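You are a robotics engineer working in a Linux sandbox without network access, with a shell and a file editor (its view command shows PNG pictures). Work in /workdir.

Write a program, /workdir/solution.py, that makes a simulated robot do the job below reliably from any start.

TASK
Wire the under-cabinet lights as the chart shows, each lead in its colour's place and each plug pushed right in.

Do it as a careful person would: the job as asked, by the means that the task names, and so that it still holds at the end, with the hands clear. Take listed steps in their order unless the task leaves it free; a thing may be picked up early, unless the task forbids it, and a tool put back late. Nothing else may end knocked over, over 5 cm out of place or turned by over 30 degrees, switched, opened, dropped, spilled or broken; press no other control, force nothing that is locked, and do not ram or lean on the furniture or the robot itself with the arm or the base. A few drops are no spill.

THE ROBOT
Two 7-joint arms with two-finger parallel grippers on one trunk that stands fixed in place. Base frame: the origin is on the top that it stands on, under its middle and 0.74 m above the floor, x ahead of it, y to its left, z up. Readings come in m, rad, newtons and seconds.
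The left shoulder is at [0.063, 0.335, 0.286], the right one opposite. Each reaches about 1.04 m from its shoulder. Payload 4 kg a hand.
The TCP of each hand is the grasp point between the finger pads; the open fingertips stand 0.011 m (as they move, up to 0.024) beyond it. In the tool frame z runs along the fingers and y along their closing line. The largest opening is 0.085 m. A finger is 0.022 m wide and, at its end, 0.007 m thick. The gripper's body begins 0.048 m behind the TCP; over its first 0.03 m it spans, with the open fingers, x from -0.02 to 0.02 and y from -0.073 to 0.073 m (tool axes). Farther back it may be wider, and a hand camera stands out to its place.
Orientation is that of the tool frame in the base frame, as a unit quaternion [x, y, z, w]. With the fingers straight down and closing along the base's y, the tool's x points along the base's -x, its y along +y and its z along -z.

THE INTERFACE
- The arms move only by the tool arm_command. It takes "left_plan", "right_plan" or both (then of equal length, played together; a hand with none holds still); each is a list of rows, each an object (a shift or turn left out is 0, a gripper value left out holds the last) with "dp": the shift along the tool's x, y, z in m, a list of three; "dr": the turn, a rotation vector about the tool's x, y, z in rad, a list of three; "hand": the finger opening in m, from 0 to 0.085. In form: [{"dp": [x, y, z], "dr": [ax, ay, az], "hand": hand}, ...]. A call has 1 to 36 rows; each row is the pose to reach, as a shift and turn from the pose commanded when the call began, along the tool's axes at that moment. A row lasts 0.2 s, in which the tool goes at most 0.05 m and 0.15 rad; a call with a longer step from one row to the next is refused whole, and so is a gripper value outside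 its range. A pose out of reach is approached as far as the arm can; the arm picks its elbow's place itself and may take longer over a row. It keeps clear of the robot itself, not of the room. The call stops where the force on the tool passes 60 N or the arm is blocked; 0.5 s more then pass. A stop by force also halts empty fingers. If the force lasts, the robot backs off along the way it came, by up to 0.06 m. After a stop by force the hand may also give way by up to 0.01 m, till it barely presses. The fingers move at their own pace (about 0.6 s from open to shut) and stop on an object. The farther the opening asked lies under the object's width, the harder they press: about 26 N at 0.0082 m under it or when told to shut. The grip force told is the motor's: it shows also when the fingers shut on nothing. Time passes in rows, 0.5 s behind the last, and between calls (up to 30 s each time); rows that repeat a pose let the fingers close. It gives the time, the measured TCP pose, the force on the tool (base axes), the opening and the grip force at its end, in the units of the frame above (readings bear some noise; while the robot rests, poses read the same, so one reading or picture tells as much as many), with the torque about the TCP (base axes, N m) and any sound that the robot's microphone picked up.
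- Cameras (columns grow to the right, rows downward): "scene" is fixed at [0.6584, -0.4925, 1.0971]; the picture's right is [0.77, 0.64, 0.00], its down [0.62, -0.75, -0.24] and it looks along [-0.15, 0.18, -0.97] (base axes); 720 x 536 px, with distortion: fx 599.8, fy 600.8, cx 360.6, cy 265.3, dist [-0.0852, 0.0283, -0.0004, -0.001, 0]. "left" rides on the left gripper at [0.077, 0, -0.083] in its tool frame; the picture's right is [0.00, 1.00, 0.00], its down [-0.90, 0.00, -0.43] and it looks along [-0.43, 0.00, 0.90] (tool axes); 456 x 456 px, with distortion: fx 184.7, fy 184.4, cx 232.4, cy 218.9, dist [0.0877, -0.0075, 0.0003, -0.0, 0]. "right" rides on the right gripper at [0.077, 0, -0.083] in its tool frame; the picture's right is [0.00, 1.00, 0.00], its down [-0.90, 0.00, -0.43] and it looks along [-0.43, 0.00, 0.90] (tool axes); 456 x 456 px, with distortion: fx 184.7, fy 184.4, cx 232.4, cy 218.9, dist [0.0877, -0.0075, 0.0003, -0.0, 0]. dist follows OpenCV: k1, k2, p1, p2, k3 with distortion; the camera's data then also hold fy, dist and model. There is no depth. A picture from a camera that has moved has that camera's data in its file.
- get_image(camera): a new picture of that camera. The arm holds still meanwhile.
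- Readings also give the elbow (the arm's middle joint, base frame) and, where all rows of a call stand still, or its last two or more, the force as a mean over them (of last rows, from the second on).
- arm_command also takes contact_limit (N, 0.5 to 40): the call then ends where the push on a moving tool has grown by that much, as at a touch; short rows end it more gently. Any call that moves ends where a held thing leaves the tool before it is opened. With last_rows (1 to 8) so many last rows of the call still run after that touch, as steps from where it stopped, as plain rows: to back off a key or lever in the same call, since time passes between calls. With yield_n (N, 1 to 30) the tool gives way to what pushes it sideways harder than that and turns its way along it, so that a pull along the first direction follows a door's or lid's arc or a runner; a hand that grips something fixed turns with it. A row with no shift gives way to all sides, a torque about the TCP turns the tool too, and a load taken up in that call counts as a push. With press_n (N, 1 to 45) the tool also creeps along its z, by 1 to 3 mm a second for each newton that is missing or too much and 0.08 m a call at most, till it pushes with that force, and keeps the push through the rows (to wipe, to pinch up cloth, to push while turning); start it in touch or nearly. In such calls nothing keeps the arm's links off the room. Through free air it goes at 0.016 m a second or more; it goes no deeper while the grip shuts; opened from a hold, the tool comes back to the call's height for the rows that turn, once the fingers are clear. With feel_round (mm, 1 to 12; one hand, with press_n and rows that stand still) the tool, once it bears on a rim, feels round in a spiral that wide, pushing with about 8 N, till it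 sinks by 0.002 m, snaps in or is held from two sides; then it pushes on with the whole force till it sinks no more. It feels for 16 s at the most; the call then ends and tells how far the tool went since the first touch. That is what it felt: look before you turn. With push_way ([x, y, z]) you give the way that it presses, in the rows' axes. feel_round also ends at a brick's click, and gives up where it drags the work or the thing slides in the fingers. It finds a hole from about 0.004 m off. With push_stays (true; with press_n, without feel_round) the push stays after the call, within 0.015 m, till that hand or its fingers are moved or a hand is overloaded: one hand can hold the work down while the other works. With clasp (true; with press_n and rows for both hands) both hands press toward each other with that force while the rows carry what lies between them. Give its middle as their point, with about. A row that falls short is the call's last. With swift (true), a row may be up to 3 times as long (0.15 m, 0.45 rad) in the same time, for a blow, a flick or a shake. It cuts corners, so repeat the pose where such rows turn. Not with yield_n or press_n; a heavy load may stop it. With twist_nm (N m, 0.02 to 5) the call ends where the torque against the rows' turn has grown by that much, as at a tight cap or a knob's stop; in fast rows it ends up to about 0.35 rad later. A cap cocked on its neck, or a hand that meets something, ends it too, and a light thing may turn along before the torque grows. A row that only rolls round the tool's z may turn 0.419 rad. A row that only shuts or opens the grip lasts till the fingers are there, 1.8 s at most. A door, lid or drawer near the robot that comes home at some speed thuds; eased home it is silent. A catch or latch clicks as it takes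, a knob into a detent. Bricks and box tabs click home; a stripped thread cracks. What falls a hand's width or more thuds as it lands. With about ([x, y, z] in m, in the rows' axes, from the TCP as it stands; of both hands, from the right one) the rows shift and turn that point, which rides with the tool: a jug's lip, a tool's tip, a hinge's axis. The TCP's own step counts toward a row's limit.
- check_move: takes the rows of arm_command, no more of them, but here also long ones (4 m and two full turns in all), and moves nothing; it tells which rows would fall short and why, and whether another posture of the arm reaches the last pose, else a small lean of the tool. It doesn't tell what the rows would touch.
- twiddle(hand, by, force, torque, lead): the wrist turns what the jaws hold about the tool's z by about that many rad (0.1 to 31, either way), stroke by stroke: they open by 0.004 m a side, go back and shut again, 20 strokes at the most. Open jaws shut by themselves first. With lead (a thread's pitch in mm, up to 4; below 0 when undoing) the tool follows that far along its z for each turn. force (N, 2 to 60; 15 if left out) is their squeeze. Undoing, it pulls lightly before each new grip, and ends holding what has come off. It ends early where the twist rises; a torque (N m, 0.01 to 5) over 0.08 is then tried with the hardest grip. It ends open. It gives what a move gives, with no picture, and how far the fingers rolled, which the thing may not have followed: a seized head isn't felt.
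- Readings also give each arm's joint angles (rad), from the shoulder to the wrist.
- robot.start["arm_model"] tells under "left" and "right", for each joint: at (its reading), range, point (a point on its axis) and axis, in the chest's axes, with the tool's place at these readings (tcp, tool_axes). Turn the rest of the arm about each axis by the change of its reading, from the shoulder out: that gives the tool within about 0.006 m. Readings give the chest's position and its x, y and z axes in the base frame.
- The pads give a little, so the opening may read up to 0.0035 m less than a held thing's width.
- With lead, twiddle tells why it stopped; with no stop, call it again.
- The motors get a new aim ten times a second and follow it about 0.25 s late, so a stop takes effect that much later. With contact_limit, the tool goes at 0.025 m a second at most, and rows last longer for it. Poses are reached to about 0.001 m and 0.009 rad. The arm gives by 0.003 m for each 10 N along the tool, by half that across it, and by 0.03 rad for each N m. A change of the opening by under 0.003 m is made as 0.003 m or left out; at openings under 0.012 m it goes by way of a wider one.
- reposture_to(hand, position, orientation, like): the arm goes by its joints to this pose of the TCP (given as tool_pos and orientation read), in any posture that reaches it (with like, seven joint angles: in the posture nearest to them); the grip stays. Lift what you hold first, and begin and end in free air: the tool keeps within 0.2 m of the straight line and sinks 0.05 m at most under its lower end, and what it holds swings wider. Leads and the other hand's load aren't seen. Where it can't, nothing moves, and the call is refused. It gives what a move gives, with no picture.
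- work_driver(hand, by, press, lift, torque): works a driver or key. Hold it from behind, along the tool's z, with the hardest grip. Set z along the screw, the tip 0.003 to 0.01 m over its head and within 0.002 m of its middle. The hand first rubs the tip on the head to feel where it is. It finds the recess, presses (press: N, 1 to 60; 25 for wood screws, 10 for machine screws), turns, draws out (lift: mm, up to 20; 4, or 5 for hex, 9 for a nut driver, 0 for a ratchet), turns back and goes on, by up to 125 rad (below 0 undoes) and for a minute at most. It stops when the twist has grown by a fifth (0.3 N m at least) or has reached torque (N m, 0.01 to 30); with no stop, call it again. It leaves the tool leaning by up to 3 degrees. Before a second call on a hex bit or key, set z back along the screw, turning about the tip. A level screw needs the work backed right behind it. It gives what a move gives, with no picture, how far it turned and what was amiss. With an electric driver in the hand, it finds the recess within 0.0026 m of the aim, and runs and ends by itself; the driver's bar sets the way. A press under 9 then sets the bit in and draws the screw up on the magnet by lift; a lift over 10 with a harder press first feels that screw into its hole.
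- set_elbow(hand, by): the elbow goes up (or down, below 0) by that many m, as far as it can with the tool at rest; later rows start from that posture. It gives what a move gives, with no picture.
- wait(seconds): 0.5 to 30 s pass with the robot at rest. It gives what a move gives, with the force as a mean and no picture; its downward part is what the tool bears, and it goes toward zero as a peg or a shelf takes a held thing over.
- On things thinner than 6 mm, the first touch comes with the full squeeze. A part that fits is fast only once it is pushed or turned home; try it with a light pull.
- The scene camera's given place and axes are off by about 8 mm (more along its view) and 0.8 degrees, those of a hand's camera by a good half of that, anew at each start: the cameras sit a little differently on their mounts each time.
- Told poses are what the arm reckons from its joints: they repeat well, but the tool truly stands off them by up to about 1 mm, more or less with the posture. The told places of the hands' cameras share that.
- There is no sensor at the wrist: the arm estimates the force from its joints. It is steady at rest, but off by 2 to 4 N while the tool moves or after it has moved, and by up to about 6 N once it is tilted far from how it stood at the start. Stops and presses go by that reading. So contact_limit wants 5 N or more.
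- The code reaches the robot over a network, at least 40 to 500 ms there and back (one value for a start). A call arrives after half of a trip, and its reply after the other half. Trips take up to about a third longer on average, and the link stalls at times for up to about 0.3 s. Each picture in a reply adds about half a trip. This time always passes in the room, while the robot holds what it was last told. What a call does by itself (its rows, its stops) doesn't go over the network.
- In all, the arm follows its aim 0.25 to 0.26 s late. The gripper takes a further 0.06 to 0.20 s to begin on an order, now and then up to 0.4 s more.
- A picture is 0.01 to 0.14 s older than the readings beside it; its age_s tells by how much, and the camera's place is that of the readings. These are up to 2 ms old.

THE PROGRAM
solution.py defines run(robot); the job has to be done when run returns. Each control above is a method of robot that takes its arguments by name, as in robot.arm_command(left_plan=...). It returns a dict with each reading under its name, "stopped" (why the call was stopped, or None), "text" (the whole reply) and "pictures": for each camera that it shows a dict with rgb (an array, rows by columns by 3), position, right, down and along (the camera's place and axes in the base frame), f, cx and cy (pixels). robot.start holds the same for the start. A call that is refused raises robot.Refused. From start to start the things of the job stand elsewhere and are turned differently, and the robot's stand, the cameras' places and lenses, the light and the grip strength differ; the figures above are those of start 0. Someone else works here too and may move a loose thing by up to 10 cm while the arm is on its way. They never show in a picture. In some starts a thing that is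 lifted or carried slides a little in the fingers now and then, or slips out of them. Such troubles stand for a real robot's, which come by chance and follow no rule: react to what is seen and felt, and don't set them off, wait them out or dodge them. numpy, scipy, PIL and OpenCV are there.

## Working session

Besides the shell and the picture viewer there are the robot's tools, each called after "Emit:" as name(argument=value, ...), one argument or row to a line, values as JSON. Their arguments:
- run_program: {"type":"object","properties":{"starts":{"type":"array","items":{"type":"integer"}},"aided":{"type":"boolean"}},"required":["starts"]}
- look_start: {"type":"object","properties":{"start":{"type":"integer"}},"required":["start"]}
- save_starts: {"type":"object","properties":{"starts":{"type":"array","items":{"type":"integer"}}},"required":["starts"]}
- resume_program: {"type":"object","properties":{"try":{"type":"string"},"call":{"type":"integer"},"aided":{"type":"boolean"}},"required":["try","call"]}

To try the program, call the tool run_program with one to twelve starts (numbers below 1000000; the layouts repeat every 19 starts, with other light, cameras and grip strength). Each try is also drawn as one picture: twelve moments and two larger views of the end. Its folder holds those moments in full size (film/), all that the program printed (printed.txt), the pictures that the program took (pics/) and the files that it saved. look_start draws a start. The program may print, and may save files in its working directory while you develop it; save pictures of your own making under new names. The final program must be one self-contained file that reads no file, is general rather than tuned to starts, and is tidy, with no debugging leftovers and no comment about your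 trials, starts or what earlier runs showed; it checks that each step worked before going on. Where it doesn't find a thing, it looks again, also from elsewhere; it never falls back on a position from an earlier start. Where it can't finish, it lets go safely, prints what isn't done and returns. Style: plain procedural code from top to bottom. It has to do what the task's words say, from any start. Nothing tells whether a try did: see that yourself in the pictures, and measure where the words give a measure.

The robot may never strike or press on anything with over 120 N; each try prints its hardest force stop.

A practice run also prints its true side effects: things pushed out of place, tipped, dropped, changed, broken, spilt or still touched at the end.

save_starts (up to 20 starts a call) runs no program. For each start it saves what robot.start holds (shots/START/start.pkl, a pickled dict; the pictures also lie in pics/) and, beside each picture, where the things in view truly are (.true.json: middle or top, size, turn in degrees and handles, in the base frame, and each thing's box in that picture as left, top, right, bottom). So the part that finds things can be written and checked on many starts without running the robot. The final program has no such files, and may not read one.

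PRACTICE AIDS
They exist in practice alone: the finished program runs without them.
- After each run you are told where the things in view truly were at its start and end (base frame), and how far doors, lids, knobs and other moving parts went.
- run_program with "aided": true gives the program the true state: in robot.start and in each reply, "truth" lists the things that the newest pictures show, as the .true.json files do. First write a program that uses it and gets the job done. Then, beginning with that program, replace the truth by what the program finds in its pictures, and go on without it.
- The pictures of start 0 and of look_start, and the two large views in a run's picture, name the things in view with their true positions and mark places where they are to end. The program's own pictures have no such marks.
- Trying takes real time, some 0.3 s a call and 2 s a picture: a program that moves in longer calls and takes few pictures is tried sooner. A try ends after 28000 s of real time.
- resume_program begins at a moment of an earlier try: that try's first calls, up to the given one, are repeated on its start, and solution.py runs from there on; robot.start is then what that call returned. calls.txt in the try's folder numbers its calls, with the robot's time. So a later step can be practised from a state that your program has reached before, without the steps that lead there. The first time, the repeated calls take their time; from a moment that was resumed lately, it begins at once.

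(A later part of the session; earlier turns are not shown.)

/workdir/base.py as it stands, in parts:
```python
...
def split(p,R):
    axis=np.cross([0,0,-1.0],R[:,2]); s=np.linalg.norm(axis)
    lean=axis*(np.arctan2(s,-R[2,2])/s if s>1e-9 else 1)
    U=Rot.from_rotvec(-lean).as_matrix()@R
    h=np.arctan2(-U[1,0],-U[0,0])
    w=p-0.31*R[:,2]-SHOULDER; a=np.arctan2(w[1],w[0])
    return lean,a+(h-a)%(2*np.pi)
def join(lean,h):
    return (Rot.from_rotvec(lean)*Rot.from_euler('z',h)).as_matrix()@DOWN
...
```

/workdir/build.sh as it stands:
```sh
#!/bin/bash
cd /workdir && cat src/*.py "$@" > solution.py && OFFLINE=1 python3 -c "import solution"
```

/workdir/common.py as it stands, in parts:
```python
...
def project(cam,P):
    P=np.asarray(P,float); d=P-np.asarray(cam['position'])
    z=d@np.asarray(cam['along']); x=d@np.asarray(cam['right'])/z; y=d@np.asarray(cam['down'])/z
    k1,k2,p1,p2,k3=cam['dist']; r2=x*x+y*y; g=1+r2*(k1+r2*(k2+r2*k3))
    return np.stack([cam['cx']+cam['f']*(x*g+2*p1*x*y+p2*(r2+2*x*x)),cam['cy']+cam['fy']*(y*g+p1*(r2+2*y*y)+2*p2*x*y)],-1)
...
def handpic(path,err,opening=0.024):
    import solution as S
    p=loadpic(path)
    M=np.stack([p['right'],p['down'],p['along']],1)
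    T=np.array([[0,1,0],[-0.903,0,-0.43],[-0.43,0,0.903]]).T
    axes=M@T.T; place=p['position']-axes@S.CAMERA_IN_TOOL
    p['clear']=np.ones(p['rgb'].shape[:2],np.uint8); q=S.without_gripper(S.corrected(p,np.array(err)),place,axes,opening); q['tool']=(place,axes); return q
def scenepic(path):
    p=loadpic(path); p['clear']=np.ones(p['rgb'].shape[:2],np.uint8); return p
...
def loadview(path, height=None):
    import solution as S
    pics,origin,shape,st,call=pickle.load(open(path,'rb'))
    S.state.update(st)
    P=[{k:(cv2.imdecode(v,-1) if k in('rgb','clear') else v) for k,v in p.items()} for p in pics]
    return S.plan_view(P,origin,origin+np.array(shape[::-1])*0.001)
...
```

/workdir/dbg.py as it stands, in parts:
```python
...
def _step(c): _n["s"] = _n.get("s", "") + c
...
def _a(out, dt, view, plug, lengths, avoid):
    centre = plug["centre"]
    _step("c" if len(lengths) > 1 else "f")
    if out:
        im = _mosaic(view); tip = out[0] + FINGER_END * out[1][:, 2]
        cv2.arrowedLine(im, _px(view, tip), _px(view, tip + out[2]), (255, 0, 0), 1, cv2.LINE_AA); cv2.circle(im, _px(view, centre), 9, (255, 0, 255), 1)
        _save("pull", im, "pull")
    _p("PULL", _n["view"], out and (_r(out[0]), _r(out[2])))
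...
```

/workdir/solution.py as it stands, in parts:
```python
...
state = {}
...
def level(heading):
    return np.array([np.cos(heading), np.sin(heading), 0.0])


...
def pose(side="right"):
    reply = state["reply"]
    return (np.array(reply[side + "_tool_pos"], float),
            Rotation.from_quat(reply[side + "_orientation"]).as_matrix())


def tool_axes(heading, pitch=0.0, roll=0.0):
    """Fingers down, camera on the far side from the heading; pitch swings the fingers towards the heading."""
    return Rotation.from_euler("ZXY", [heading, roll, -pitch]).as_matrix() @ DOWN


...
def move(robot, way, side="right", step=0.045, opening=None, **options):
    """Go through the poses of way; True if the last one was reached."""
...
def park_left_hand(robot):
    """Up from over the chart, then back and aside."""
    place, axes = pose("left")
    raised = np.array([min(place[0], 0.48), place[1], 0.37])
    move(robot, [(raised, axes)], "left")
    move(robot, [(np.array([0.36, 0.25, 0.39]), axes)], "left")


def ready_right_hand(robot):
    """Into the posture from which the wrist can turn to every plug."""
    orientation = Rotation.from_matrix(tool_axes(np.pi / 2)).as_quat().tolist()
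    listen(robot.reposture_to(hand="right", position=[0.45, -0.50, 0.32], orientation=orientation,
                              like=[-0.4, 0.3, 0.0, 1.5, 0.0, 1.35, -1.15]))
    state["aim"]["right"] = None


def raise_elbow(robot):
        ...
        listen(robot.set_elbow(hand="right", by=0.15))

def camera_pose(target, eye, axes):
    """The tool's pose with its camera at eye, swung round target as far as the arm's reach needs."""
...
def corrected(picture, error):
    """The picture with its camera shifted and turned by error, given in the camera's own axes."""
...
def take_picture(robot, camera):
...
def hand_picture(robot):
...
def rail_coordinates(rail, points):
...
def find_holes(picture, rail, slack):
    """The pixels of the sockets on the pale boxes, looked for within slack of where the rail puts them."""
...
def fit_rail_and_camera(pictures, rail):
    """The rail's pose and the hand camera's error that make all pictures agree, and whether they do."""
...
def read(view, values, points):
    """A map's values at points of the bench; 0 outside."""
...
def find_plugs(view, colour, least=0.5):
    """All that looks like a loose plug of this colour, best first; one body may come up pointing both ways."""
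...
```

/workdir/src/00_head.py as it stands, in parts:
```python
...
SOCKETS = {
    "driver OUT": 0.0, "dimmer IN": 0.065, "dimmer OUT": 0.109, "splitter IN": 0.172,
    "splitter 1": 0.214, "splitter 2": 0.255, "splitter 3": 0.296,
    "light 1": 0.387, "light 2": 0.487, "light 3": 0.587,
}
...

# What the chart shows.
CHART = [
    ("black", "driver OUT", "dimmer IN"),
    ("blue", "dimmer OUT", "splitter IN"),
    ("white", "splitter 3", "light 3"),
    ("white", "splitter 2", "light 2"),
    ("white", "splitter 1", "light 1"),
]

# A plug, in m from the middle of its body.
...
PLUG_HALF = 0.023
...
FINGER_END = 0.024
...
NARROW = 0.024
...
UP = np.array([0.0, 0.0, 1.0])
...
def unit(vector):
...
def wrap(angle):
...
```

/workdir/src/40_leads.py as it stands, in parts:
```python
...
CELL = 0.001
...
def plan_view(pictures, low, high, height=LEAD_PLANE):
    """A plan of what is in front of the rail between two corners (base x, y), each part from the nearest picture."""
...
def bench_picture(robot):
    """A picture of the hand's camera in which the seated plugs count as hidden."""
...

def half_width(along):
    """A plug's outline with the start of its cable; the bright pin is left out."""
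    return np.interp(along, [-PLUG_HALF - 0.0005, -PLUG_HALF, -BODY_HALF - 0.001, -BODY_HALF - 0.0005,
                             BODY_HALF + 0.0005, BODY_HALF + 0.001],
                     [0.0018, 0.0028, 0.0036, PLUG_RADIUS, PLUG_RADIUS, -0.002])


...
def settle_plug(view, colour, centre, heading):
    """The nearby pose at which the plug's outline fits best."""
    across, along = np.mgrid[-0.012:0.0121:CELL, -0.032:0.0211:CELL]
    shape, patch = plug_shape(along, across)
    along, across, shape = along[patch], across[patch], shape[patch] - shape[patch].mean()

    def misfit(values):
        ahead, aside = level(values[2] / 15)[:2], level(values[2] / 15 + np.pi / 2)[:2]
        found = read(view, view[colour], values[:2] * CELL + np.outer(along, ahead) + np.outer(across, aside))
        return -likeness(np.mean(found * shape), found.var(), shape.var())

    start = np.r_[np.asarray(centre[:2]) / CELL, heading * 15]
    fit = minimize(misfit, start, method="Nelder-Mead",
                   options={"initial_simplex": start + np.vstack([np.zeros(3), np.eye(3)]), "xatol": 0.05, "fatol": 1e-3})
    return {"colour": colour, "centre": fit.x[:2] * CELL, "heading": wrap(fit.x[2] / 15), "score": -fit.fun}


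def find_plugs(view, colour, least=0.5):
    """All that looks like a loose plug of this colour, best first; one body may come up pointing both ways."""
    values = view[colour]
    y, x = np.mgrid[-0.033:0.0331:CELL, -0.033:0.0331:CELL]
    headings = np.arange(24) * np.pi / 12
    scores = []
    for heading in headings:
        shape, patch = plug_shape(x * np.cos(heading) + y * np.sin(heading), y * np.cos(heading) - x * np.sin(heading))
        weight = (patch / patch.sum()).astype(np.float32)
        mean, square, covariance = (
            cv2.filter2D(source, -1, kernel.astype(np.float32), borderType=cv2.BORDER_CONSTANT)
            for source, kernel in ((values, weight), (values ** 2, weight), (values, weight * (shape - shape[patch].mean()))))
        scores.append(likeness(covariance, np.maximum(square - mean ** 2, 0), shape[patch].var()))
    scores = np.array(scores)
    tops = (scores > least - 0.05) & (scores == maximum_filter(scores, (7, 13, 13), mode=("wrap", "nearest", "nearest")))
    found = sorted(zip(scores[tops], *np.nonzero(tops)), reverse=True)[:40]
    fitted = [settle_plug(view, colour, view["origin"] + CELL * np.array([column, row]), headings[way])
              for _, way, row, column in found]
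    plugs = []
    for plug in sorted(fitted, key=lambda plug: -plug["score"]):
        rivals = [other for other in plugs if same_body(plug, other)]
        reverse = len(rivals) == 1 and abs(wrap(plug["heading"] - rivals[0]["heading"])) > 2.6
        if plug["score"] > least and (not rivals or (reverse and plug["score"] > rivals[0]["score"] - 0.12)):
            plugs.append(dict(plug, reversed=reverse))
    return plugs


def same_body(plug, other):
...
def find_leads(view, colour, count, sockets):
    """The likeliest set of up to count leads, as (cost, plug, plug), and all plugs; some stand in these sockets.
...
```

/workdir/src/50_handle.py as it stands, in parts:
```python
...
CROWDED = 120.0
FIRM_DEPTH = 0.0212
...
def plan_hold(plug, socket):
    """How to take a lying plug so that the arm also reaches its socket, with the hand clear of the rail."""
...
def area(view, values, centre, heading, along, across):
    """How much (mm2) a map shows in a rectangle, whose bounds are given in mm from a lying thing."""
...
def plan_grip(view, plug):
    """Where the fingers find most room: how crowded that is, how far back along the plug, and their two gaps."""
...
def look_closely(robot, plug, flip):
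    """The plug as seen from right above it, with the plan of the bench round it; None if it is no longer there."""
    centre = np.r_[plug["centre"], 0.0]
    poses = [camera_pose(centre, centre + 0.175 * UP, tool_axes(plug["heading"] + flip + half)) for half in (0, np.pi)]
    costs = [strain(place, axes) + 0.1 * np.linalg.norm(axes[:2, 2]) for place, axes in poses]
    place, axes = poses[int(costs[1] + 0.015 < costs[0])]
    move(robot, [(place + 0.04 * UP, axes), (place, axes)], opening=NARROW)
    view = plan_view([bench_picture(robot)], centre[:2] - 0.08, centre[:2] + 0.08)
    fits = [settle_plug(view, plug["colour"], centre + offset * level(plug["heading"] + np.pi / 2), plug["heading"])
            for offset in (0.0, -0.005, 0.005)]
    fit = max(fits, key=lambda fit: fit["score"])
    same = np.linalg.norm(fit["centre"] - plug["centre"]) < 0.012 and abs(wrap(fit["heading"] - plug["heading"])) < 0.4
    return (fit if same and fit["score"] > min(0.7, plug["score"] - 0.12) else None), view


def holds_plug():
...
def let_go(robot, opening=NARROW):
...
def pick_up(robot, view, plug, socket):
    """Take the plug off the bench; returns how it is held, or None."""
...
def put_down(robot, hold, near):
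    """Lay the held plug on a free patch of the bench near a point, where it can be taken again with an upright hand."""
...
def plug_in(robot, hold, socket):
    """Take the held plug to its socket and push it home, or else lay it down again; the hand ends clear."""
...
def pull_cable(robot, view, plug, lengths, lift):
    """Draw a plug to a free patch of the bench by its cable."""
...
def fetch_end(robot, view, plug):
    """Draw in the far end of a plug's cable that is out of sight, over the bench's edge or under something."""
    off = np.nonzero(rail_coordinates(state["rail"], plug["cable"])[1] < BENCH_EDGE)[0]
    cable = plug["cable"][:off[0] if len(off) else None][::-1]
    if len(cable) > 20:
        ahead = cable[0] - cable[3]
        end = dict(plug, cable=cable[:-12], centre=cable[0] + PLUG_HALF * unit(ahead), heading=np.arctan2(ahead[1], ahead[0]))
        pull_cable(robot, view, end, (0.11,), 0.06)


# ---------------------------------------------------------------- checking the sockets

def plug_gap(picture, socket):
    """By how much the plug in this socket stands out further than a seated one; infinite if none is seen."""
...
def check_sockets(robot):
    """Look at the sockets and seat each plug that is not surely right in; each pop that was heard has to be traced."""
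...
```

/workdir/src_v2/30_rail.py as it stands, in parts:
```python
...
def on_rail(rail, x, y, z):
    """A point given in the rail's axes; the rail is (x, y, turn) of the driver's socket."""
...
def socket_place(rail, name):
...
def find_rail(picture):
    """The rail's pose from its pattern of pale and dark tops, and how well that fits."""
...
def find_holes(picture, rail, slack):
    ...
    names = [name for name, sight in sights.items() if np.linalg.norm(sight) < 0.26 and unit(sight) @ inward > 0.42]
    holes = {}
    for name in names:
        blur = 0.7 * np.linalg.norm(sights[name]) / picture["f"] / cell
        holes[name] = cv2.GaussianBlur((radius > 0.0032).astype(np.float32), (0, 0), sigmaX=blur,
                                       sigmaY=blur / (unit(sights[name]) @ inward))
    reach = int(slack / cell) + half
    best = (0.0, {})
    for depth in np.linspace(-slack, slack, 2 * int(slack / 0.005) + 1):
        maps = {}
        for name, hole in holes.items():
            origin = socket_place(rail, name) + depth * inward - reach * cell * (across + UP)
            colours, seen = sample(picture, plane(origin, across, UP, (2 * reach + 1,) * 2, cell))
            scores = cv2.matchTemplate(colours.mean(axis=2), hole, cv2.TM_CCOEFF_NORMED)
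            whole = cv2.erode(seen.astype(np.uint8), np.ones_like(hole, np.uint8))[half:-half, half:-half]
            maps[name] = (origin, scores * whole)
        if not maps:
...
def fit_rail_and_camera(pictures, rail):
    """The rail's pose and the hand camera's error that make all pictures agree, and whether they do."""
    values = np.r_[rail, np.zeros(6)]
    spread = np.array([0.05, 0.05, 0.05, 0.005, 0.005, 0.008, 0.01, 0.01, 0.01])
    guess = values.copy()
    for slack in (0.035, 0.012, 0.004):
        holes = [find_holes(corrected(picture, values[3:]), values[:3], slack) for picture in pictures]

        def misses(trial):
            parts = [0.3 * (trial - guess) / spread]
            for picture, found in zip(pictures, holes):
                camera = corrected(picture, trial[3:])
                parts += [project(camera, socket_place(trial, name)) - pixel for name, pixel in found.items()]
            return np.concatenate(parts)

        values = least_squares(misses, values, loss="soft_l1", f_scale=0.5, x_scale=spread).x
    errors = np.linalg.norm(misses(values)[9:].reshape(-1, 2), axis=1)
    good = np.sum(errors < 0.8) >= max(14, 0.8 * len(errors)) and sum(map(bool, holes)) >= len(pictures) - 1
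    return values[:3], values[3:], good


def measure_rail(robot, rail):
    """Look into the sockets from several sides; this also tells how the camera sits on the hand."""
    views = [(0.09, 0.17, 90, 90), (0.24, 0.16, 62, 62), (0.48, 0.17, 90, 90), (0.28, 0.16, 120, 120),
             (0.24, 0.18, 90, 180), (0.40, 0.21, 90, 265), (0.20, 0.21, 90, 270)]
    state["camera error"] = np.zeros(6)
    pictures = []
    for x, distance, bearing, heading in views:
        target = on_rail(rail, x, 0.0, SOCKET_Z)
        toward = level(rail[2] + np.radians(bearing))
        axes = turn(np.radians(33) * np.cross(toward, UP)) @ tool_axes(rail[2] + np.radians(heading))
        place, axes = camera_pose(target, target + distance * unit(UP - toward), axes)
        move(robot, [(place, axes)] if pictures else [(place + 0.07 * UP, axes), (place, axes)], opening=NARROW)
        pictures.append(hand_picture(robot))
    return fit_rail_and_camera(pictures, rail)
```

View /workdir/start0/pics/000_scene.png

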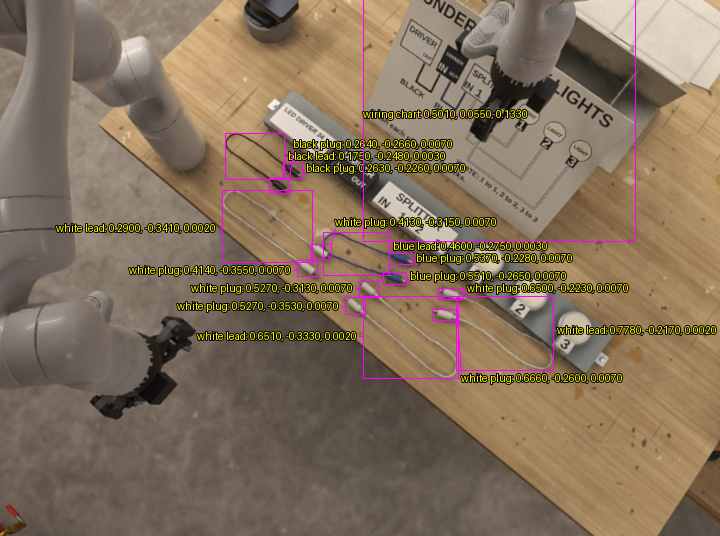

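```bash
cd /workdir && ./build.sh dbg.py && cat > t_b.py <<'E'
from common import *
import solution as S, sys
def body(v,p):
    ahead,aside=np.mgrid[-11:11.1,-4:4.1].reshape(2,-1)*0.001
    f=S.read(v,v[p['colour']],p['centre']+np.outer(ahead,S.level(p['heading'])[:2])+np.outer(aside,S.level(p['heading']+np.pi/2)[:2]))
    return f.mean(), np.percentile(f,75)
for spec in sys.argv[1:]:
    d,ns=spec.split(':'); d='runs/'+d; L=open(d+'/log.txt').read().split('\n')
    for n in map(int,ns.split(',')):
        ld=[x for x in L if x.startswith(f'LEADS {n} ')]
        if not ld: continue
        col=ld[0].split()[2]
        v=loadview(f'{d}/v{n:02d}.pkl')
        P=S.find_plugs(v,col)[:10]
        print(d[-11:],n,col,' '.join(f"{p['score']:.2f}{'r' if p['reversed'] else ''}/{body(v,p)[0]:.2f}@{S.rail_coordinates(S.state['rail'],p['centre'])[0]:.2f},{-S.rail_coordinates(S.state['rail'],p['centre'])[1]:.2f}" for p in P))
E
python3 t_b.py 017_start34:1,3,5,7,9,11,22,24,63,65 017_start27:1,3,5,9,11,18 017_start36:1,3,5,9,19 013_start1:1,3,5,9,19
```

```text
017_start34 1 black 0.92/0.96@0.05,0.06 0.88/0.89@0.05,0.04 0.55/0.71@0.00,0.04 0.54r/0.71@-0.00,0.04
017_start34 3 black 0.88/0.99@0.06,0.07
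017_start34 5 blue 0.95/1.00@0.25,0.05 0.95/1.00@0.23,0.08
017_start34 7 blue 0.95/1.00@0.19,0.06 0.51/0.66@0.10,0.05
017_start34 9 white 0.92/1.00@0.30,0.12 0.90/1.00@0.38,0.07 0.89/1.00@0.38,0.03 0.89/1.00@0.29,0.16 0.88/1.00@0.13,0.07 0.86/1.00@0.13,0.11 0.81r/1.00@0.30,0.12 0.80r/1.00@0.39,0.03 0.80r/1.00@0.38,0.07 0.79r/0.99@0.29,0.16
017_start34 11 white 0.92/1.00@0.46,0.09 0.91/1.00@0.30,0.12 0.90/1.00@0.29,0.16 0.89/1.00@0.13,0.07 0.87/1.00@0.13,0.11 0.83r/1.00@0.46,0.09 0.80r/1.00@0.30,0.12 0.80r/1.00@0.29,0.16 0.77r/1.00@0.13,0.07 0.51/0.50@0.60,0.09
017_start34 22 white 0.55/0.68@0.11,0.10 0.55r/0.71@0.11,0.09 0.55/0.59@0.27,0.05 0.52r/0.57@0.27,0.06 0.51/0.49@0.48,0.04
017_start34 24 white 0.59/0.73@0.11,0.09 0.59r/0.73@0.11,0.09 0.54/0.55@0.31,0.05 0.54r/0.60@0.31,0.04 0.51/0.49@0.48,0.04 0.50/0.50@0.26,0.04
017_start34 63 white 0.93/1.00@0.48,0.05 0.83r/1.00@0.48,0.05 0.57/0.71@0.11,0.09 0.57r/0.70@0.11,0.09 0.53/0.58@0.31,0.04 0.52/0.57@0.26,0.06 0.52r/0.53@0.31,0.05 0.52r/0.56@0.26,0.05
017_start34 65 white 0.93/1.00@0.48,0.05 0.78/0.93@0.15,0.13 0.71/0.76@0.11,0.10 0.70r/0.76@0.11,0.09 0.70r/0.93@0.15,0.13 0.67/0.55@-0.17,-0.01 0.67r/0.56@-0.17,-0.01 0.51/0.51@0.31,0.05 0.51/0.51@0.14,0.10 0.50/0.50@0.26,0.04
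017_start27 1 black 0.90/0.91@-0.02,0.07 0.86/0.89@-0.02,0.03 0.76r/0.89@-0.02,0.03 0.54/0.33@0.56,0.01 0.51/0.34@0.35,0.01 0.51r/0.33@0.56,0.01 0.51r/0.32@0.35,0.01
017_start27 3 black 0.88/0.84@0.05,0.04 0.54/0.31@0.56,0.01 0.53/0.54@0.04,0.07 0.53r/0.31@0.56,0.01 0.52/0.35@0.36,0.01 0.51r/0.33@0.35,0.01 0.51/0.40@0.03,0.01
017_start27 5 blue 0.94/1.00@0.15,0.04 0.94/1.00@0.17,0.08
017_start27 9 white 0.93/1.00@0.30,0.06 0.93/1.00@0.23,0.14 0.92/1.00@0.31,0.10 0.92/1.00@0.39,0.06 0.90/1.00@0.23,0.18 0.89/1.00@0.39,0.02 0.82r/1.00@0.23,0.14 0.82r/1.00@0.31,0.10 0.81r/1.00@0.30,0.06 0.81r/1.00@0.39,0.06
017_start27 11 white 0.93/1.00@0.23,0.14 0.93/1.00@0.30,0.06 0.93/1.00@0.31,0.10 0.91/1.00@0.39,0.07 0.91/1.00@0.23,0.18 0.82r/1.00@0.23,0.14 0.81r/1.00@0.30,0.06 0.81r/1.00@0.39,0.06 0.81r/1.00@0.31,0.10 0.80r/1.00@0.23,0.18
017_start27 18 white 0.93/1.00@0.26,0.06 0.92/1.00@0.40,0.06 0.92/1.00@0.23,0.18 0.91/1.00@0.23,0.14 0.84r/1.00@0.26,0.06 0.83/0.93@0.25,0.02 0.81r/1.00@0.40,0.06 0.80r/1.00@0.23,0.14 0.75r/0.92@0.25,0.02 0.58/0.32@-0.20,0.08
017_start36 1 black 0.86/0.88@0.00,0.07 0.81/0.88@-0.01,0.03 0.71r/0.89@-0.01,0.04 0.51/0.31@0.35,0.01 0.51/0.50@-0.05,0.05 0.50/0.30@0.56,0.01
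017_start36 3 black 0.72/0.91@-0.02,0.02 0.60r/0.91@-0.02,0.02 0.55/0.55@0.02,0.09 0.54/0.55@0.03,0.01 0.54r/0.55@0.01,0.08 0.51/0.30@0.56,0.01 0.51/0.29@0.34,0.01
/013_start1 1 black 0.91/0.96@0.04,0.07 0.88/0.92@0.05,0.03 0.55/0.35@0.34,0.01 0.53r/0.36@0.35,0.01 0.52/0.28@0.56,0.01 0.51/0.48@-0.05,0.03 0.51r/0.49@-0.04,0.03 0.51/0.31@0.14,0.01 0.50r/0.31@0.15,0.01 0.50r/0.28@0.56,0.01
/013_start1 3 black 0.90/0.98@0.06,0.07 0.60/0.53@0.02,0.01 0.57/0.40@0.35,0.01 0.55r/0.40@0.35,0.01 0.53/0.34@0.19,0.01 0.53/0.27@0.56,0.01 0.52r/0.34@0.19,0.01 0.52r/0.51@0.02,0.01 0.51/0.33@0.15,0.01 0.51r/0.33@0.14,0.01
/013_start1 5 blue 0.95/1.00@0.25,0.03 0.95/1.00@0.25,0.07
/013_start1 19 white 0.90/1.00@0.43,0.11 0.90/1.00@0.17,0.17 0.89/1.00@0.28,0.16 0.83/0.94@0.27,0.12 0.78/0.82@0.16,0.13 0.78r/1.00@0.28,0.16 0.72r/0.93@0.27,0.12 0.68r/0.81@0.16,0.13 0.61/0.71@0.11,0.09 0.60r/0.68@0.11,0.10
```

```bash
cd /workdir && cp -r src src_v3 && python3 - <<'E'
import re
def sub(f,a,b):
    s=open(f).read(); assert s.count(a)==1,(f,a,s.count(a)); open(f,'w').write(s.replace(a,b))
sub('src/00_head.py','''    ("black", "driver OUT", "dimmer IN"),
''','')
sub('src/00_head.py','''    ("white", "splitter 1", "light 1"),
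''','''    ("white", "splitter 1", "light 1"),
    ("black", "driver OUT", "dimmer IN"),
''')
sub('src/00_head.py','# What the chart shows.','# What the chart shows, in an order in which wired leads cover little of the loose ones.')
sub('src/40_leads.py','''    return {"colour": colour, "centre": fit.x[:2] * CELL, "heading": wrap(fit.x[2] / 15), "score": -fit.fun}
''','''    centre, heading = fit.x[:2] * CELL, wrap(fit.x[2] / 15)
    filled = area(view, view[colour], centre, heading, (-11, 11), (-4, 4)) / (23 * 9)
    return {"colour": colour, "centre": centre, "heading": heading, "score": -fit.fun - max(0.0, 0.9 - filled)}
''')
sub('src/40_leads.py','''"""The nearby pose at which the plug's outline fits best."""''','''"""The nearby pose at which the plug's outline fits best; a faint body, such as a stain, scores less."""''')
sub('src/40_leads.py','least=0.5)','least=0.6)')
s=open('src/50_handle.py').read()
m=re.search(r'def area\(.*?\n\n\n',s,re.S); open('src/50_handle.py','w').write(s.replace(m.group(0),''))
sub('src/40_leads.py','def half_width(',m.group(0)+'def half_width(')
sub('src/50_handle.py','fit["score"] > min(0.7, plug["score"] - 0.12)','fit["score"] > np.clip(plug["score"] - 0.2, 0.55, 0.65)')
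E
cat > src/90_run.py <<'E'
# ---------------------------------------------------------------- the job

def survey(robot, anchor, again):
    """A plan of the bench in front of the rail, with one picture right over the socket anchor; or from elsewhere."""
    rail = state["rail"]
    aside, out, height = ((0.0, 0.095, 0.26), (0.07, 0.08, 0.30), (-0.05, 0.05, 0.21))[again % 3]
    stations = SOCKETS[anchor] + aside + 0.85 * height * np.arange(-4, 5)
    stations = np.unique(np.clip([x for x in stations if -0.12 < x < 0.74], -0.02, 0.64))
    if pose()[0][0] > on_rail(rail, 0.3, 0, 0)[0]:
        stations = stations[::-1]
    pictures = []
    for x in stations:
        target = on_rail(rail, x, -out, 0.0)
        move(robot, [camera_pose(target, target + height * UP, tool_axes(rail[2] - np.pi / 2))], opening=NARROW)
        if len(pictures) == 1:
            raise_elbow(robot)
        pictures.append(bench_picture(robot))
    state["view"] = plan_view(pictures, rail[:2] + [-0.22, -0.26], rail[:2] + [0.78, 0.02])
    return state["view"]


def first_move(lead, left_socket, right_socket):
    """The plug to start with and its socket, such that the loop opens and the other plug stays on the bench."""
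    _, left, right = lead
    ahead = level(left["heading"]) + level(right["heading"])
    if np.cross(ahead, np.r_[left["centre"] - right["centre"], 0.0])[2] < 0:
        left, right = right, left
    return (left, left_socket) if ahead[0] > 0 and left["colour"] != "white" else (right, right_socket)


def trouble(view, plug, socket):
    """How far the plug has to go and how crowded it lies."""
    way = (plug["centre"] - socket_place(state["rail"], socket)[:2]) * [1, 2]
    return np.linalg.norm(way) + 0.0003 * min(plan_grip(view, plug)[0], 200)


def next_move(view, colour, left_socket, right_socket):
    """The plug to take next for this line of the chart and its socket.

    Where it isn't found: the plug at the lead's other end, if there is one, and None."""
    lines = [names for shade, *names in CHART if shade == colour and not set(names) <= state["seated"]]
    in_use = [name for names in lines for name in names if name in state["seated"]]
    leads, plugs = find_leads(view, colour, len(lines), in_use)
    sure = [lead for lead in leads if lead[0] < (35 if len(leads) == len(lines) else 18)]
    spare = [plug for plug in [plug for lead in leads for plug in lead[1:]] + plugs if "socket" not in plug
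             and not any(same_body(plug, other) for lead in sure for other in lead[1:])]
    for seated, socket in ((left_socket, right_socket), (right_socket, left_socket)):
        if seated in state["seated"]:
            found = [lead[2] for lead in sure if lead[1].get("socket") == seated]
            found += spare if len(sure) == len(lines) - 1 else []
            if found:
                return found[0], socket
            return next(plug for plug in plugs if plug.get("socket") == seated), None
    moves = [first_move(lead, left_socket, right_socket) for lead in sure if "socket" not in lead[1]]
    if not moves and len(in_use) == len(sure):
        moves = [(plug, right_socket) for plug in spare]
    return min(moves, default=(None, None), key=lambda move: trouble(view, *move))


def wire(robot, colour, left_socket, right_socket):
    """Join two sockets by a lead of this colour, one plug after the other, looking anew after each step."""
    misses, pulls, regrips, failed_at = 0, 0, 0, None
    for _ in range(10):
        if state["pops"] or state["doubtful"]:
            check_sockets(robot)
        if {left_socket, right_socket} <= state["seated"] or misses > 3:
            return
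        view = survey(robot, left_socket if left_socket in state["seated"] else right_socket, misses)
        plug, socket = next_move(view, colour, left_socket, right_socket)
        if socket is None:
            misses += 1
            if misses > 1 and plug is not None:
                fetch_end(robot, view, plug)
            continue
        fit, close_view = look_closely(robot, plug, plan_hold(plug, socket)["flip"])
        if fit is None:
            misses += 1
            continue
        stuck = failed_at is not None and np.linalg.norm(fit["centre"] - failed_at) < 0.01
        if stuck or plan_grip(close_view, fit)[0] > CROWDED * (1 + pulls ** 2):
            pull_cable(robot, view, plug, (0.03, 0.045, 0.06, 0.08), 0.02)
            pulls, failed_at = pulls + 1, None
            continue
        hold = pick_up(robot, close_view, fit, socket)
        failed_at = None if hold else fit["centre"]
        if hold and hold["offset"][2] > FIRM_DEPTH and regrips < 2:
            put_down(robot, hold, fit["centre"])
            regrips += 1
        elif hold:
            plug_in(robot, hold, socket)
            misses, pulls, regrips, state["pinched"] = 0, 0, 0, []


def withdraw(robot):
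    """Set down what may still be in the hand, and take the hand up and away from the work."""
    state["aim"]["right"] = None
    place, axes = pose()
    if holds_plug():
        move(robot, [(np.r_[place[:2], FINGER_END + 0.004], axes)], step=0.005, contact_limit=8)
        let_go(robot)
        place, axes = pose()
    move(robot, [(np.r_[place[:2], max(place[2], 0.22)], axes)], opening=NARROW)


def run(robot):
    state.update(reply=robot.start, aim={}, seated=set(), doubtful=set(), pops=0, pinched=[])
    try:
        park_left_hand(robot)
        ready_right_hand(robot)
        if locate_rail(robot):
            for _ in range(4):
                for line in CHART:
                    wire(robot, *line)
                check_sockets(robot)
                if len(state["seated"]) == len(SOCKETS) and not state["pops"]:
                    break
        else:
            print("The rail with the sockets was not found.")
    except robot.Refused as refusal:
        print("A move was refused:", refusal)
    withdraw(robot)
    for colour, *names in CHART:
        if not set(names) <= state["seated"]:
            print(f"Not done: the {colour} lead from {names[0]} to {names[1]}.")
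E
cat >> src/30_rail.py <<'E'
def locate_rail(robot):
    """Find the rail in the scene's picture, or else from high above with the hand's camera, and measure it."""
    state["camera error"] = np.zeros(6)
    for x in (None, 0.55, 0.45, 0.62):
        if x is None:
            picture = take_picture(robot, "scene")
        else:
            target = np.array([x, -0.25, 0.0])
            move(robot, [camera_pose(target, target + 0.42 * UP, tool_axes(-np.pi / 2))], opening=NARROW)
            picture = hand_picture(robot)
        rail, score = find_rail(picture)
        if score > 0.5:
            rail, error, good = measure_rail(robot, rail)
            if good:
                state.update({"rail": rail, "camera error": error})
                return True
    return False


E
python3 - <<'E'
s=open('/workdir/src/30_rail.py').read()
s=s.replace('''    state["camera error"] = np.zeros(6)
    pictures = []
    for x, distance''','''    pictures = []
    for x, distance''')
open('/workdir/src/30_rail.py','w').write(s)
E
./build.sh dbg.py && cat > t_r.py <<'E'
from common import *
import solution as S
for f in sorted(glob.glob('runs/01[0-7]_*/pics/*scene.png')):
    if '/000_' in f: continue
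    print(f, S.find_rail(scenepic(f))[1].round(2))
E
python3 t_r.py | awk '{print $2}' | sort -n | tr '\n' ' '; grep -h CAL runs/*/log.txt | awk '{print $NF}' | sort | uniq -c
```

```text
0.58 0.6 0.68 0.68 0.69 0.69 0.69 0.69 0.7 0.7 0.7 0.7 0.7 0.7 0.7 0.7 0.7 0.7 0.71 0.72 0.72 0.72 0.72 0.72 0.72 0.72 0.73 0.73 0.73 0.73 0.74 0.74 0.74 0.74 0.74 0.74 0.74 0.74       1 False
     27 True
```

```bash
cd /workdir && grep CAL runs/*/log.txt | grep False; python3 t_r.py | sort -k2 -n | head -3; cat t_cal.py | head -30
```

```text
runs/017_start36/log.txt:CAL [0.32801, -0.18757, 0.0007] [0.00206, -0.00116, -0.00861, 0.01207, -0.00732, 0.00165] False
runs/012_start8/pics/089_scene.png 0.58
runs/012_start1/pics/087_scene.png 0.6
runs/016_start34/pics/005_scene.png 0.68
from common import *
import solution as S, time
cal={}
for d in sorted(glob.glob('runs/007*')):
    f=sorted(glob.glob(d+'/pics/*right.png'))
    rail,_=S.find_rail(scenepic(sorted(glob.glob(d+'/pics/*scene.png'))[1]))
    P=[handpic(x,np.zeros(6),0.085) for x in f[1:7]]
    for off in [(0,0,0),(0.015,0.015,0),(-0.015,-0.015,0.02)]:
        t=time.time()
        r,e,g=S.fit_rail_and_camera(P,rail+off)
        print(d,r.round(4),(e*1e3).round(1),g,[len(S.find_holes(S.corrected(p,e),r,0.004)) for p in P],round(time.time()-t,1))
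        if off[0]==0: cal[d]=(r,e)
pickle.dump(cal,open('cal7.pkl','wb'))
```

```bash
cd /workdir && cat > t_cal2.py <<'E'
from common import *
import solution as S, sys
for d in sys.argv[1:]:
    d='runs/'+d
    f=sorted((x for x in glob.glob(d+'/pics/*.png') if '/000_' not in x),key=lambda f:int(f.split('/')[-1].split('_')[0]))
    rail,sc=S.find_rail(scenepic(f[0]))
    P=[handpic(x,np.zeros(6)) for x in f[1:8]]
    r,e,g=S.fit_rail_and_camera(P,rail)
    print(d,sc.round(2),((r-rail)*1e3).round(1),(e*1e3).round(1),g)
    H=[S.find_holes(S.corrected(p,e),r,0.004) for p in P]
    for p,h in zip(P,H): print('   ',{k:np.linalg.norm(S.project(S.corrected(p,e),S.socket_place(r,k))-v).round(2).item() for k,v in h.items()})
E
python3 t_cal2.py 017_start36 017_start22 017_start31; grep -v '^  #' runs/017_start36/log.txt | tail -3
```

```text
runs/017_start36 0.73 [  4.4 -28.8   0.7] [ 2.1 -1.2 -8.6 12.1 -7.3  1.7] False
    {}
    {}
    {}
    {}
    {}
    {}
    {}
runs/017_start22 0.72 [-13.7  -1.2  -1.3] [ 2.   3.9  3.7  6.   0.3 -2.9] True
    {'splitter IN': 0.76, 'splitter 1': 0.27}
    {}
    {'light 1': 0.24, 'light 2': 0.2}
    {'splitter 2': 0.88, 'splitter 3': 0.9}
    {'splitter IN': 0.04, 'splitter 1': 0.19, 'splitter 2': 0.28, 'splitter 3': 0.17}
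    {'splitter 3': 0.48, 'light 1': 0.41, 'light 2': 0.52}
    {'splitter IN': 0.36, 'splitter 1': 0.37, 'splitter 2': 0.36, 'splitter 3': 0.37}
runs/017_start31 0.73 [8.5 5.2 0.2] [ 5.4  3.6 -3.6  8.8 -2.6 -6.9] True
    {'splitter IN': 0.28, 'splitter 1': 0.57}
    {'splitter IN': 0.5, 'splitter 1': 0.43, 'splitter 2': 0.39, 'splitter 3': 0.56}
    {'light 1': 1.34, 'light 2': 0.03, 'light 3': 0.14}
    {'splitter 1': 0.34, 'splitter 2': 0.35, 'splitter 3': 0.44}
    {'splitter IN': 0.24, 'splitter 1': 0.12, 'splitter 2': 0.46, 'splitter 3': 1.76}
    {'splitter 3': 0.33, 'light 1': 0.36, 'light 2': 0.41}
    {'splitter IN': 0.36, 'splitter 1': 0.35, 'splitter 2': 0.4, 'splitter 3': 0.46}
PUSH splitter 1 True [542.0, -187.4, 31.0]
SOCKETS {'light 1': -1.6, 'light 2': -1.4, 'light 3': -1.2, 'splitter IN': -1.0, 'splitter 1': -1.5, 'splitter 2': -1.5, 'splitter 3': -0.6, 'driver OUT': -0.1, 'dimmer IN': -1.5, 'dimmer OUT': -1.3} seated 10 pops 0 set()
STEPS +cgpccR+++++++++|
```

```bash
cd /workdir && sed -i 's|for depth in np.linspace(-slack, slack, 2 \* int(slack / 0.005) + 1):|for depth in 0.005 * np.arange(-int(slack / 0.005), int(slack / 0.005) + 1):|; s|if score > 0.5:|if score > 0.45:|' src/30_rail.py && ./build.sh dbg.py && python3 t_cal2.py 017_start36 017_start22 017_start31 017_start25 017_start27 017_start34; grep CAL runs/017*/log.txt
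```

```text
runs/017_start36 0.73 [  4.3 -28.2   0.3] [ 2.1 -3.7 -8.3 -0.1 -7.3  2.5] True
    {'driver OUT': 0.45, 'splitter IN': 0.28, 'splitter 1': 0.28}
    {'splitter IN': 0.37, 'splitter 1': 0.43, 'splitter 2': 0.42, 'splitter 3': 0.57}
    {'light 1': 0.29, 'light 2': 0.26, 'light 3': 0.32}
    {'splitter 1': 0.02, 'splitter 2': 0.11, 'splitter 3': 0.15, 'light 1': 0.42}
    {'splitter IN': 0.12, 'splitter 1': 0.23, 'splitter 2': 0.28, 'splitter 3': 0.38}
    {'splitter 2': 0.27, 'splitter 3': 0.24, 'light 1': 0.24, 'light 2': 0.23}
    {'splitter IN': 0.15, 'splitter 1': 0.12, 'splitter 2': 0.22, 'splitter 3': 0.23}
runs/017_start22 0.72 [-13.8  -1.   -1.3] [ 2.3  3.2  3.5  2.4 -1.2 -4.4] True
    {'driver OUT': 1.04, 'splitter IN': 0.32, 'splitter 1': 0.24, 'splitter 2': 0.27}
    {'splitter IN': 0.68, 'splitter 1': 0.58, 'splitter 2': 0.58, 'splitter 3': 0.54}
    {'light 1': 0.66, 'light 2': 0.14, 'light 3': 0.63}
    {'splitter 1': 0.7, 'splitter 2': 0.67, 'splitter 3': 0.69, 'light 1': 0.77}
    {'splitter IN': 0.37, 'splitter 1': 0.34, 'splitter 2': 0.27, 'splitter 3': 0.33}
    {'splitter 3': 0.39, 'light 1': 0.17, 'light 2': 0.44}
    {'splitter IN': 0.25, 'splitter 1': 0.07, 'splitter 2': 0.07, 'splitter 3': 0.15}
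runs/017_start31 0.73 [8.5 5.2 0.3] [ 5.2  2.4 -4.3  1.7 -2.  -7.1] True
    {'driver OUT': 0.1, 'splitter IN': 0.03, 'splitter 1': 0.05, 'splitter 2': 0.05}
    {'splitter IN': 0.1, 'splitter 1': 0.11, 'splitter 2': 0.23, 'splitter 3': 0.32}
    {'splitter 3': 0.13, 'light 1': 0.25, 'light 2': 0.31, 'light 3': 0.64}
    {'splitter IN': 0.19, 'splitter 1': 0.11, 'splitter 2': 0.16, 'splitter 3': 0.17, 'light 1': 0.17}
    {'splitter IN': 0.19, 'splitter 1': 0.18, 'splitter 2': 0.33, 'splitter 3': 1.36}
    {'splitter 3': 0.3, 'light 1': 0.11, 'light 2': 0.35}
    {'splitter IN': 0.22, 'splitter 1': 0.19, 'splitter 2': 0.21, 'splitter 3': 0.16}
runs/017_start25 0.7 [-7.4 -9.2 -1.2] [ -1.2  -5.1   3.3 -10.5   9.2  -1.2] True
    {'driver OUT': 0.08, 'splitter IN': 0.33, 'splitter 1': 0.17, 'splitter 2': 0.23}
    {'splitter IN': 0.42, 'splitter 1': 0.36, 'splitter 2': 0.25, 'splitter 3': 0.3}
    {'light 1': 0.84, 'light 2': 0.31, 'light 3': 0.68}
    {'splitter 1': 0.25, 'splitter 2': 0.07, 'splitter 3': 0.3, 'light 1': 0.13}
    {'splitter IN': 0.09, 'splitter 1': 0.24, 'splitter 2': 0.29, 'splitter 3': 0.28}
    {'splitter 3': 0.67, 'light 1': 0.67, 'light 2': 1.0}
    {'splitter IN': 0.06, 'splitter 1': 0.13, 'splitter 2': 0.17, 'splitter 3': 0.12}
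runs/017_start27 0.72 [ 10.6 -10.8  -1.3] [ 5.5  2.6 -0.   7.2  5.9 -8. ] True
    {'driver OUT': 0.18, 'splitter IN': 0.29, 'splitter 1': 0.12}
    {'splitter IN': 0.11, 'splitter 1': 0.13, 'splitter 2': 0.27, 'splitter 3': 0.49}
    {'light 1': 0.06, 'light 2': 0.05, 'light 3': 0.38}
    {'splitter IN': 0.14, 'splitter 1': 0.13, 'splitter 2': 0.28, 'splitter 3': 0.36}
    {'splitter IN': 0.16, 'splitter 1': 0.22, 'splitter 2': 0.32}
    {'splitter 2': 0.11, 'splitter 3': 0.2, 'light 1': 0.22, 'light 2': 0.4}
    {'splitter IN': 0.1, 'splitter 1': 0.19, 'splitter 2': 0.2, 'splitter 3': 0.21}
runs/017_start34 0.68 [ 14.  -15.4  -1.2] [-0.7 -1.  -4.7  8.4  3.2  2.5] True
    {'driver OUT': 0.43, 'splitter IN': 0.27, 'splitter 1': 0.34}
    {'splitter IN': 0.1, 'splitter 1': 0.08, 'splitter 2': 0.21, 'splitter 3': 0.2}
    {'light 1': 0.32, 'light 2': 0.17, 'light 3': 0.12}
    {'splitter 1': 0.2, 'splitter 2': 0.14, 'splitter 3': 0.21, 'light 1': 0.45}
    {'splitter IN': 0.26, 'splitter 1': 0.2, 'splitter 2': 0.33}
    {'splitter 2': 0.27, 'splitter 3': 0.22, 'light 1': 0.18, 'light 2': 0.18}
    {'splitter IN': 0.29, 'splitter 1': 0.33, 'splitter 2': 0.44, 'splitter 3': 0.48}
runs/017_start22/log.txt:CAL [0.3273, -0.23556, -0.00127] [0.00202, 0.0039, 0.00372, 0.00597, 0.00026, -0.0029] True
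runs/017_start25/log.txt:CAL [0.27662, -0.1854, -0.00173] [-0.00152, -0.00366, 0.00341, -0.00247, 0.01082, 0.00018] True
runs/017_start27/log.txt:CAL [0.27885, -0.1856, -0.00083] [0.00541, 0.00474, 0.00059, 0.01884, 0.00619, -0.00722] True
runs/017_start31/log.txt:CAL [0.27718, -0.18479, 0.00022] [0.00538, 0.00364, -0.00365, 0.00884, -0.00264, -0.00688] True
runs/017_start34/log.txt:CAL [0.27839, -0.18707, -0.00111] [-0.00174, 0.00187, -0.0047, 0.02251, 0.0078, 0.00548] True
runs/017_start36/log.txt:CAL [0.32801, -0.18757, 0.0007] [0.00206, -0.00116, -0.00861, 0.01207, -0.00732, 0.00165] False
```

```bash
cd /workdir && sed -i 's|good = np.sum(errors < 0.8)|good = np.sum(errors < 1.2)|' src/30_rail.py && ./build.sh dbg.py && cat > t_reg.py <<'E'
from common import *
import solution as S, sys
for d in sys.argv[1:]:
    d='runs/'+d; L=[l for l in open(d+'/log.txt').read().split('\n') if not l.startswith('  #')]
    out=''
    for i,l in enumerate(L):
        if l.startswith('SOCKETS'): break
        if not l.startswith('LEADS'): continue
        n=int(l.split()[1]); col=l.split()[2]
        v=loadview(f'{d}/v{n:02d}.pkl')
        line=[x for x in S.CHART if x[0]==col and not set(x[1:])<=S.state['seated']][0]
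        plug,sock=S.next_move(v,*line)
        old=np.array(eval(re.findall(r'\[[^\]]*\]',L[i+1])[-2 if 'gone' not in L[i+1] else 0]))/1000 if L[i+1].startswith('CLOSE') else None
        if sock is None: out+=f' {n}:?' if old is None else f' {n}:LOST'
        elif old is None: out+=f' {n}:NEW({plug["score"]:.2f})'
        else: out+=' .' if np.linalg.norm(old-plug['centre'])<0.005 else f' {n}:DIFF({plug["score"]:.2f})'
    print(d,out,flush=True)
E
(timeout 560 python3 smoke.py 1 > v/smoke.txt 2>&1 &) ; timeout 560 python3 t_reg.py 017_start22 017_start25 017_start31 017_start36; cat v/smoke.txt
```

```text
runs/017_start22  . . . . . . . . . . .
runs/017_start25  . . . . . . . . . . .
runs/017_start31  . . . . . . . . . . . .
runs/017_start36  . . . 8:LOST 10:LOST . . . . . . . . . .
```

```bash
cd /workdir && cat v/smoke.txt; grep -v '^  #' runs/017_start36/log.txt | sed -n 1,24p; python3 t_l.py 017_start36:3,6,8,10
```

```text
CAL [0.32801, -0.18757, 0.0007] [0.00206, -0.00116, -0.00861, 0.01207, -0.00732, 0.00165] False
LEADS 1 black 1 [] 10(0.86,0.81) 5.1s
CLOSE 2 0.90 c11/20 [0.0, 2.0, 4.0] [320.6, -222.6] 18 [1.5, -0.9]
PICK driver OUT ([180.0, 0.0, 0.0], [2.6, -0.0, 18.0])
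PUSH driver OUT True [328.0, -187.6, 31.0]
LEADS 3 black 1 ['driver OUT'] 14(0.90,0.72) 4.8s
CLOSE 4 0.78 c932/855 [0.0, 4.0, 2.0] [309.0, -211.4] 123 [0.7, -1.6]
PULL 5 ([361.0, -339.5, 24.0], [-14.3, -26.4, -0.0])
LEADS 6 black 1 ['driver OUT'] 13(0.90,0.75) 4.3s
CLOSE 7 gone [327.6, -214.4] 88 None
LEADS 8 black 1 ['driver OUT'] 22(0.90,0.59) 3.8s
CLOSE 9 0.51 c215/226 [4.0, 4.0, 2.0] [325.0, -226.6] 104 [1.8, -4.5]
PICK dimmer IN None
LEADS 10 black 1 ['driver OUT'] 23(0.90,0.57) 3.5s
CLOSE 11 0.57 c157/241 [4.0, 4.0, 4.0] [324.4, -227.5] 105 [0.4, -3.3]
PULL 12 ([330.7, -249.8, 24.0], [58.1, -15.0, -0.0])
LEADS 13 black 1 ['driver OUT'] 16(0.90,0.69) 3.3s
CLOSE 14 0.66 c1031/1010 [4.0, 2.0, 2.0] [340.1, -210.7] 107 [2.3, -1.1]
PULL 15 ([362.2, -288.4, 24.0], [50.3, -32.7, -0.0])
LEADS 16 black 1 ['driver OUT'] 9(0.90,0.82) 4.4s
CLOSE 17 0.88 c41/9 [0.0, 2.0, 4.0] [410.2, -308.0] 26 [0.7, -1.9]
PICK dimmer IN ([180.0, 0.0, 0.0], [2.8, 0.0, 20.2])
PUSH dimmer IN True [393.0, -187.5, 31.0]
LEADS 18 blue 1 [] 7(0.93,0.92) 3.4s
```

View /workdir/v/a.png

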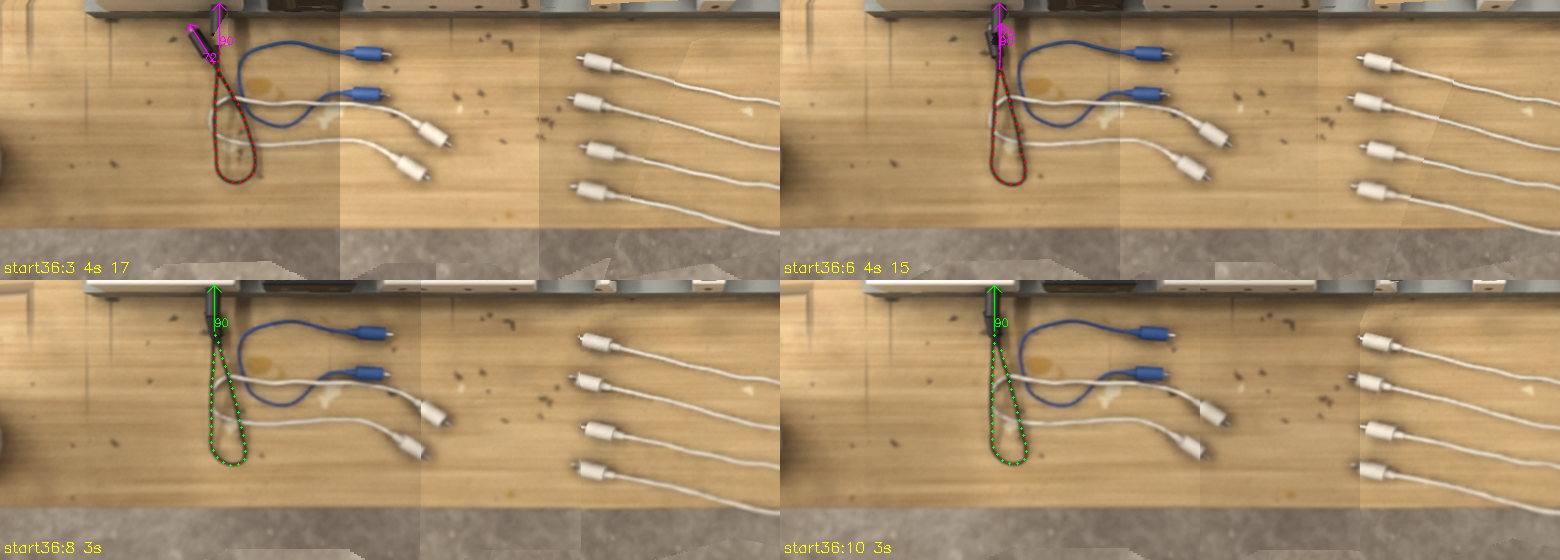

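```bash
cd /workdir && python3 - <<'E'
def sub(f,a,b):
    s=open(f).read(); assert s.count(a)==1,(f,a,s.count(a)); open(f,'w').write(s.replace(a,b))
sub('src/50_handle.py','''        end = dict(plug, cable=cable[:-12], centre=cable[0] + PLUG_HALF * unit(ahead), heading=np.arctan2(ahead[1], ahead[0]))
        pull_cable(robot, view, end, (0.11,), 0.06)
''','''        end = dict(plug, cable=cable[:-12], centre=cable[0] + PLUG_HALF * unit(ahead),
                   heading=np.arctan2(ahead[1], ahead[0]))
        if len(off):
            pull_cable(robot, view, end, (0.11,), 0.06)
        else:
            pull_cable(robot, view, end, (0.065, 0.08), 0.02)
''')
sub('dbg.py','_step("c" if len(lengths) > 1 else "f")','_step("c" if len(lengths) > 2 else "f")')
E
./build.sh dbg.py
```

```text
(no output)
```

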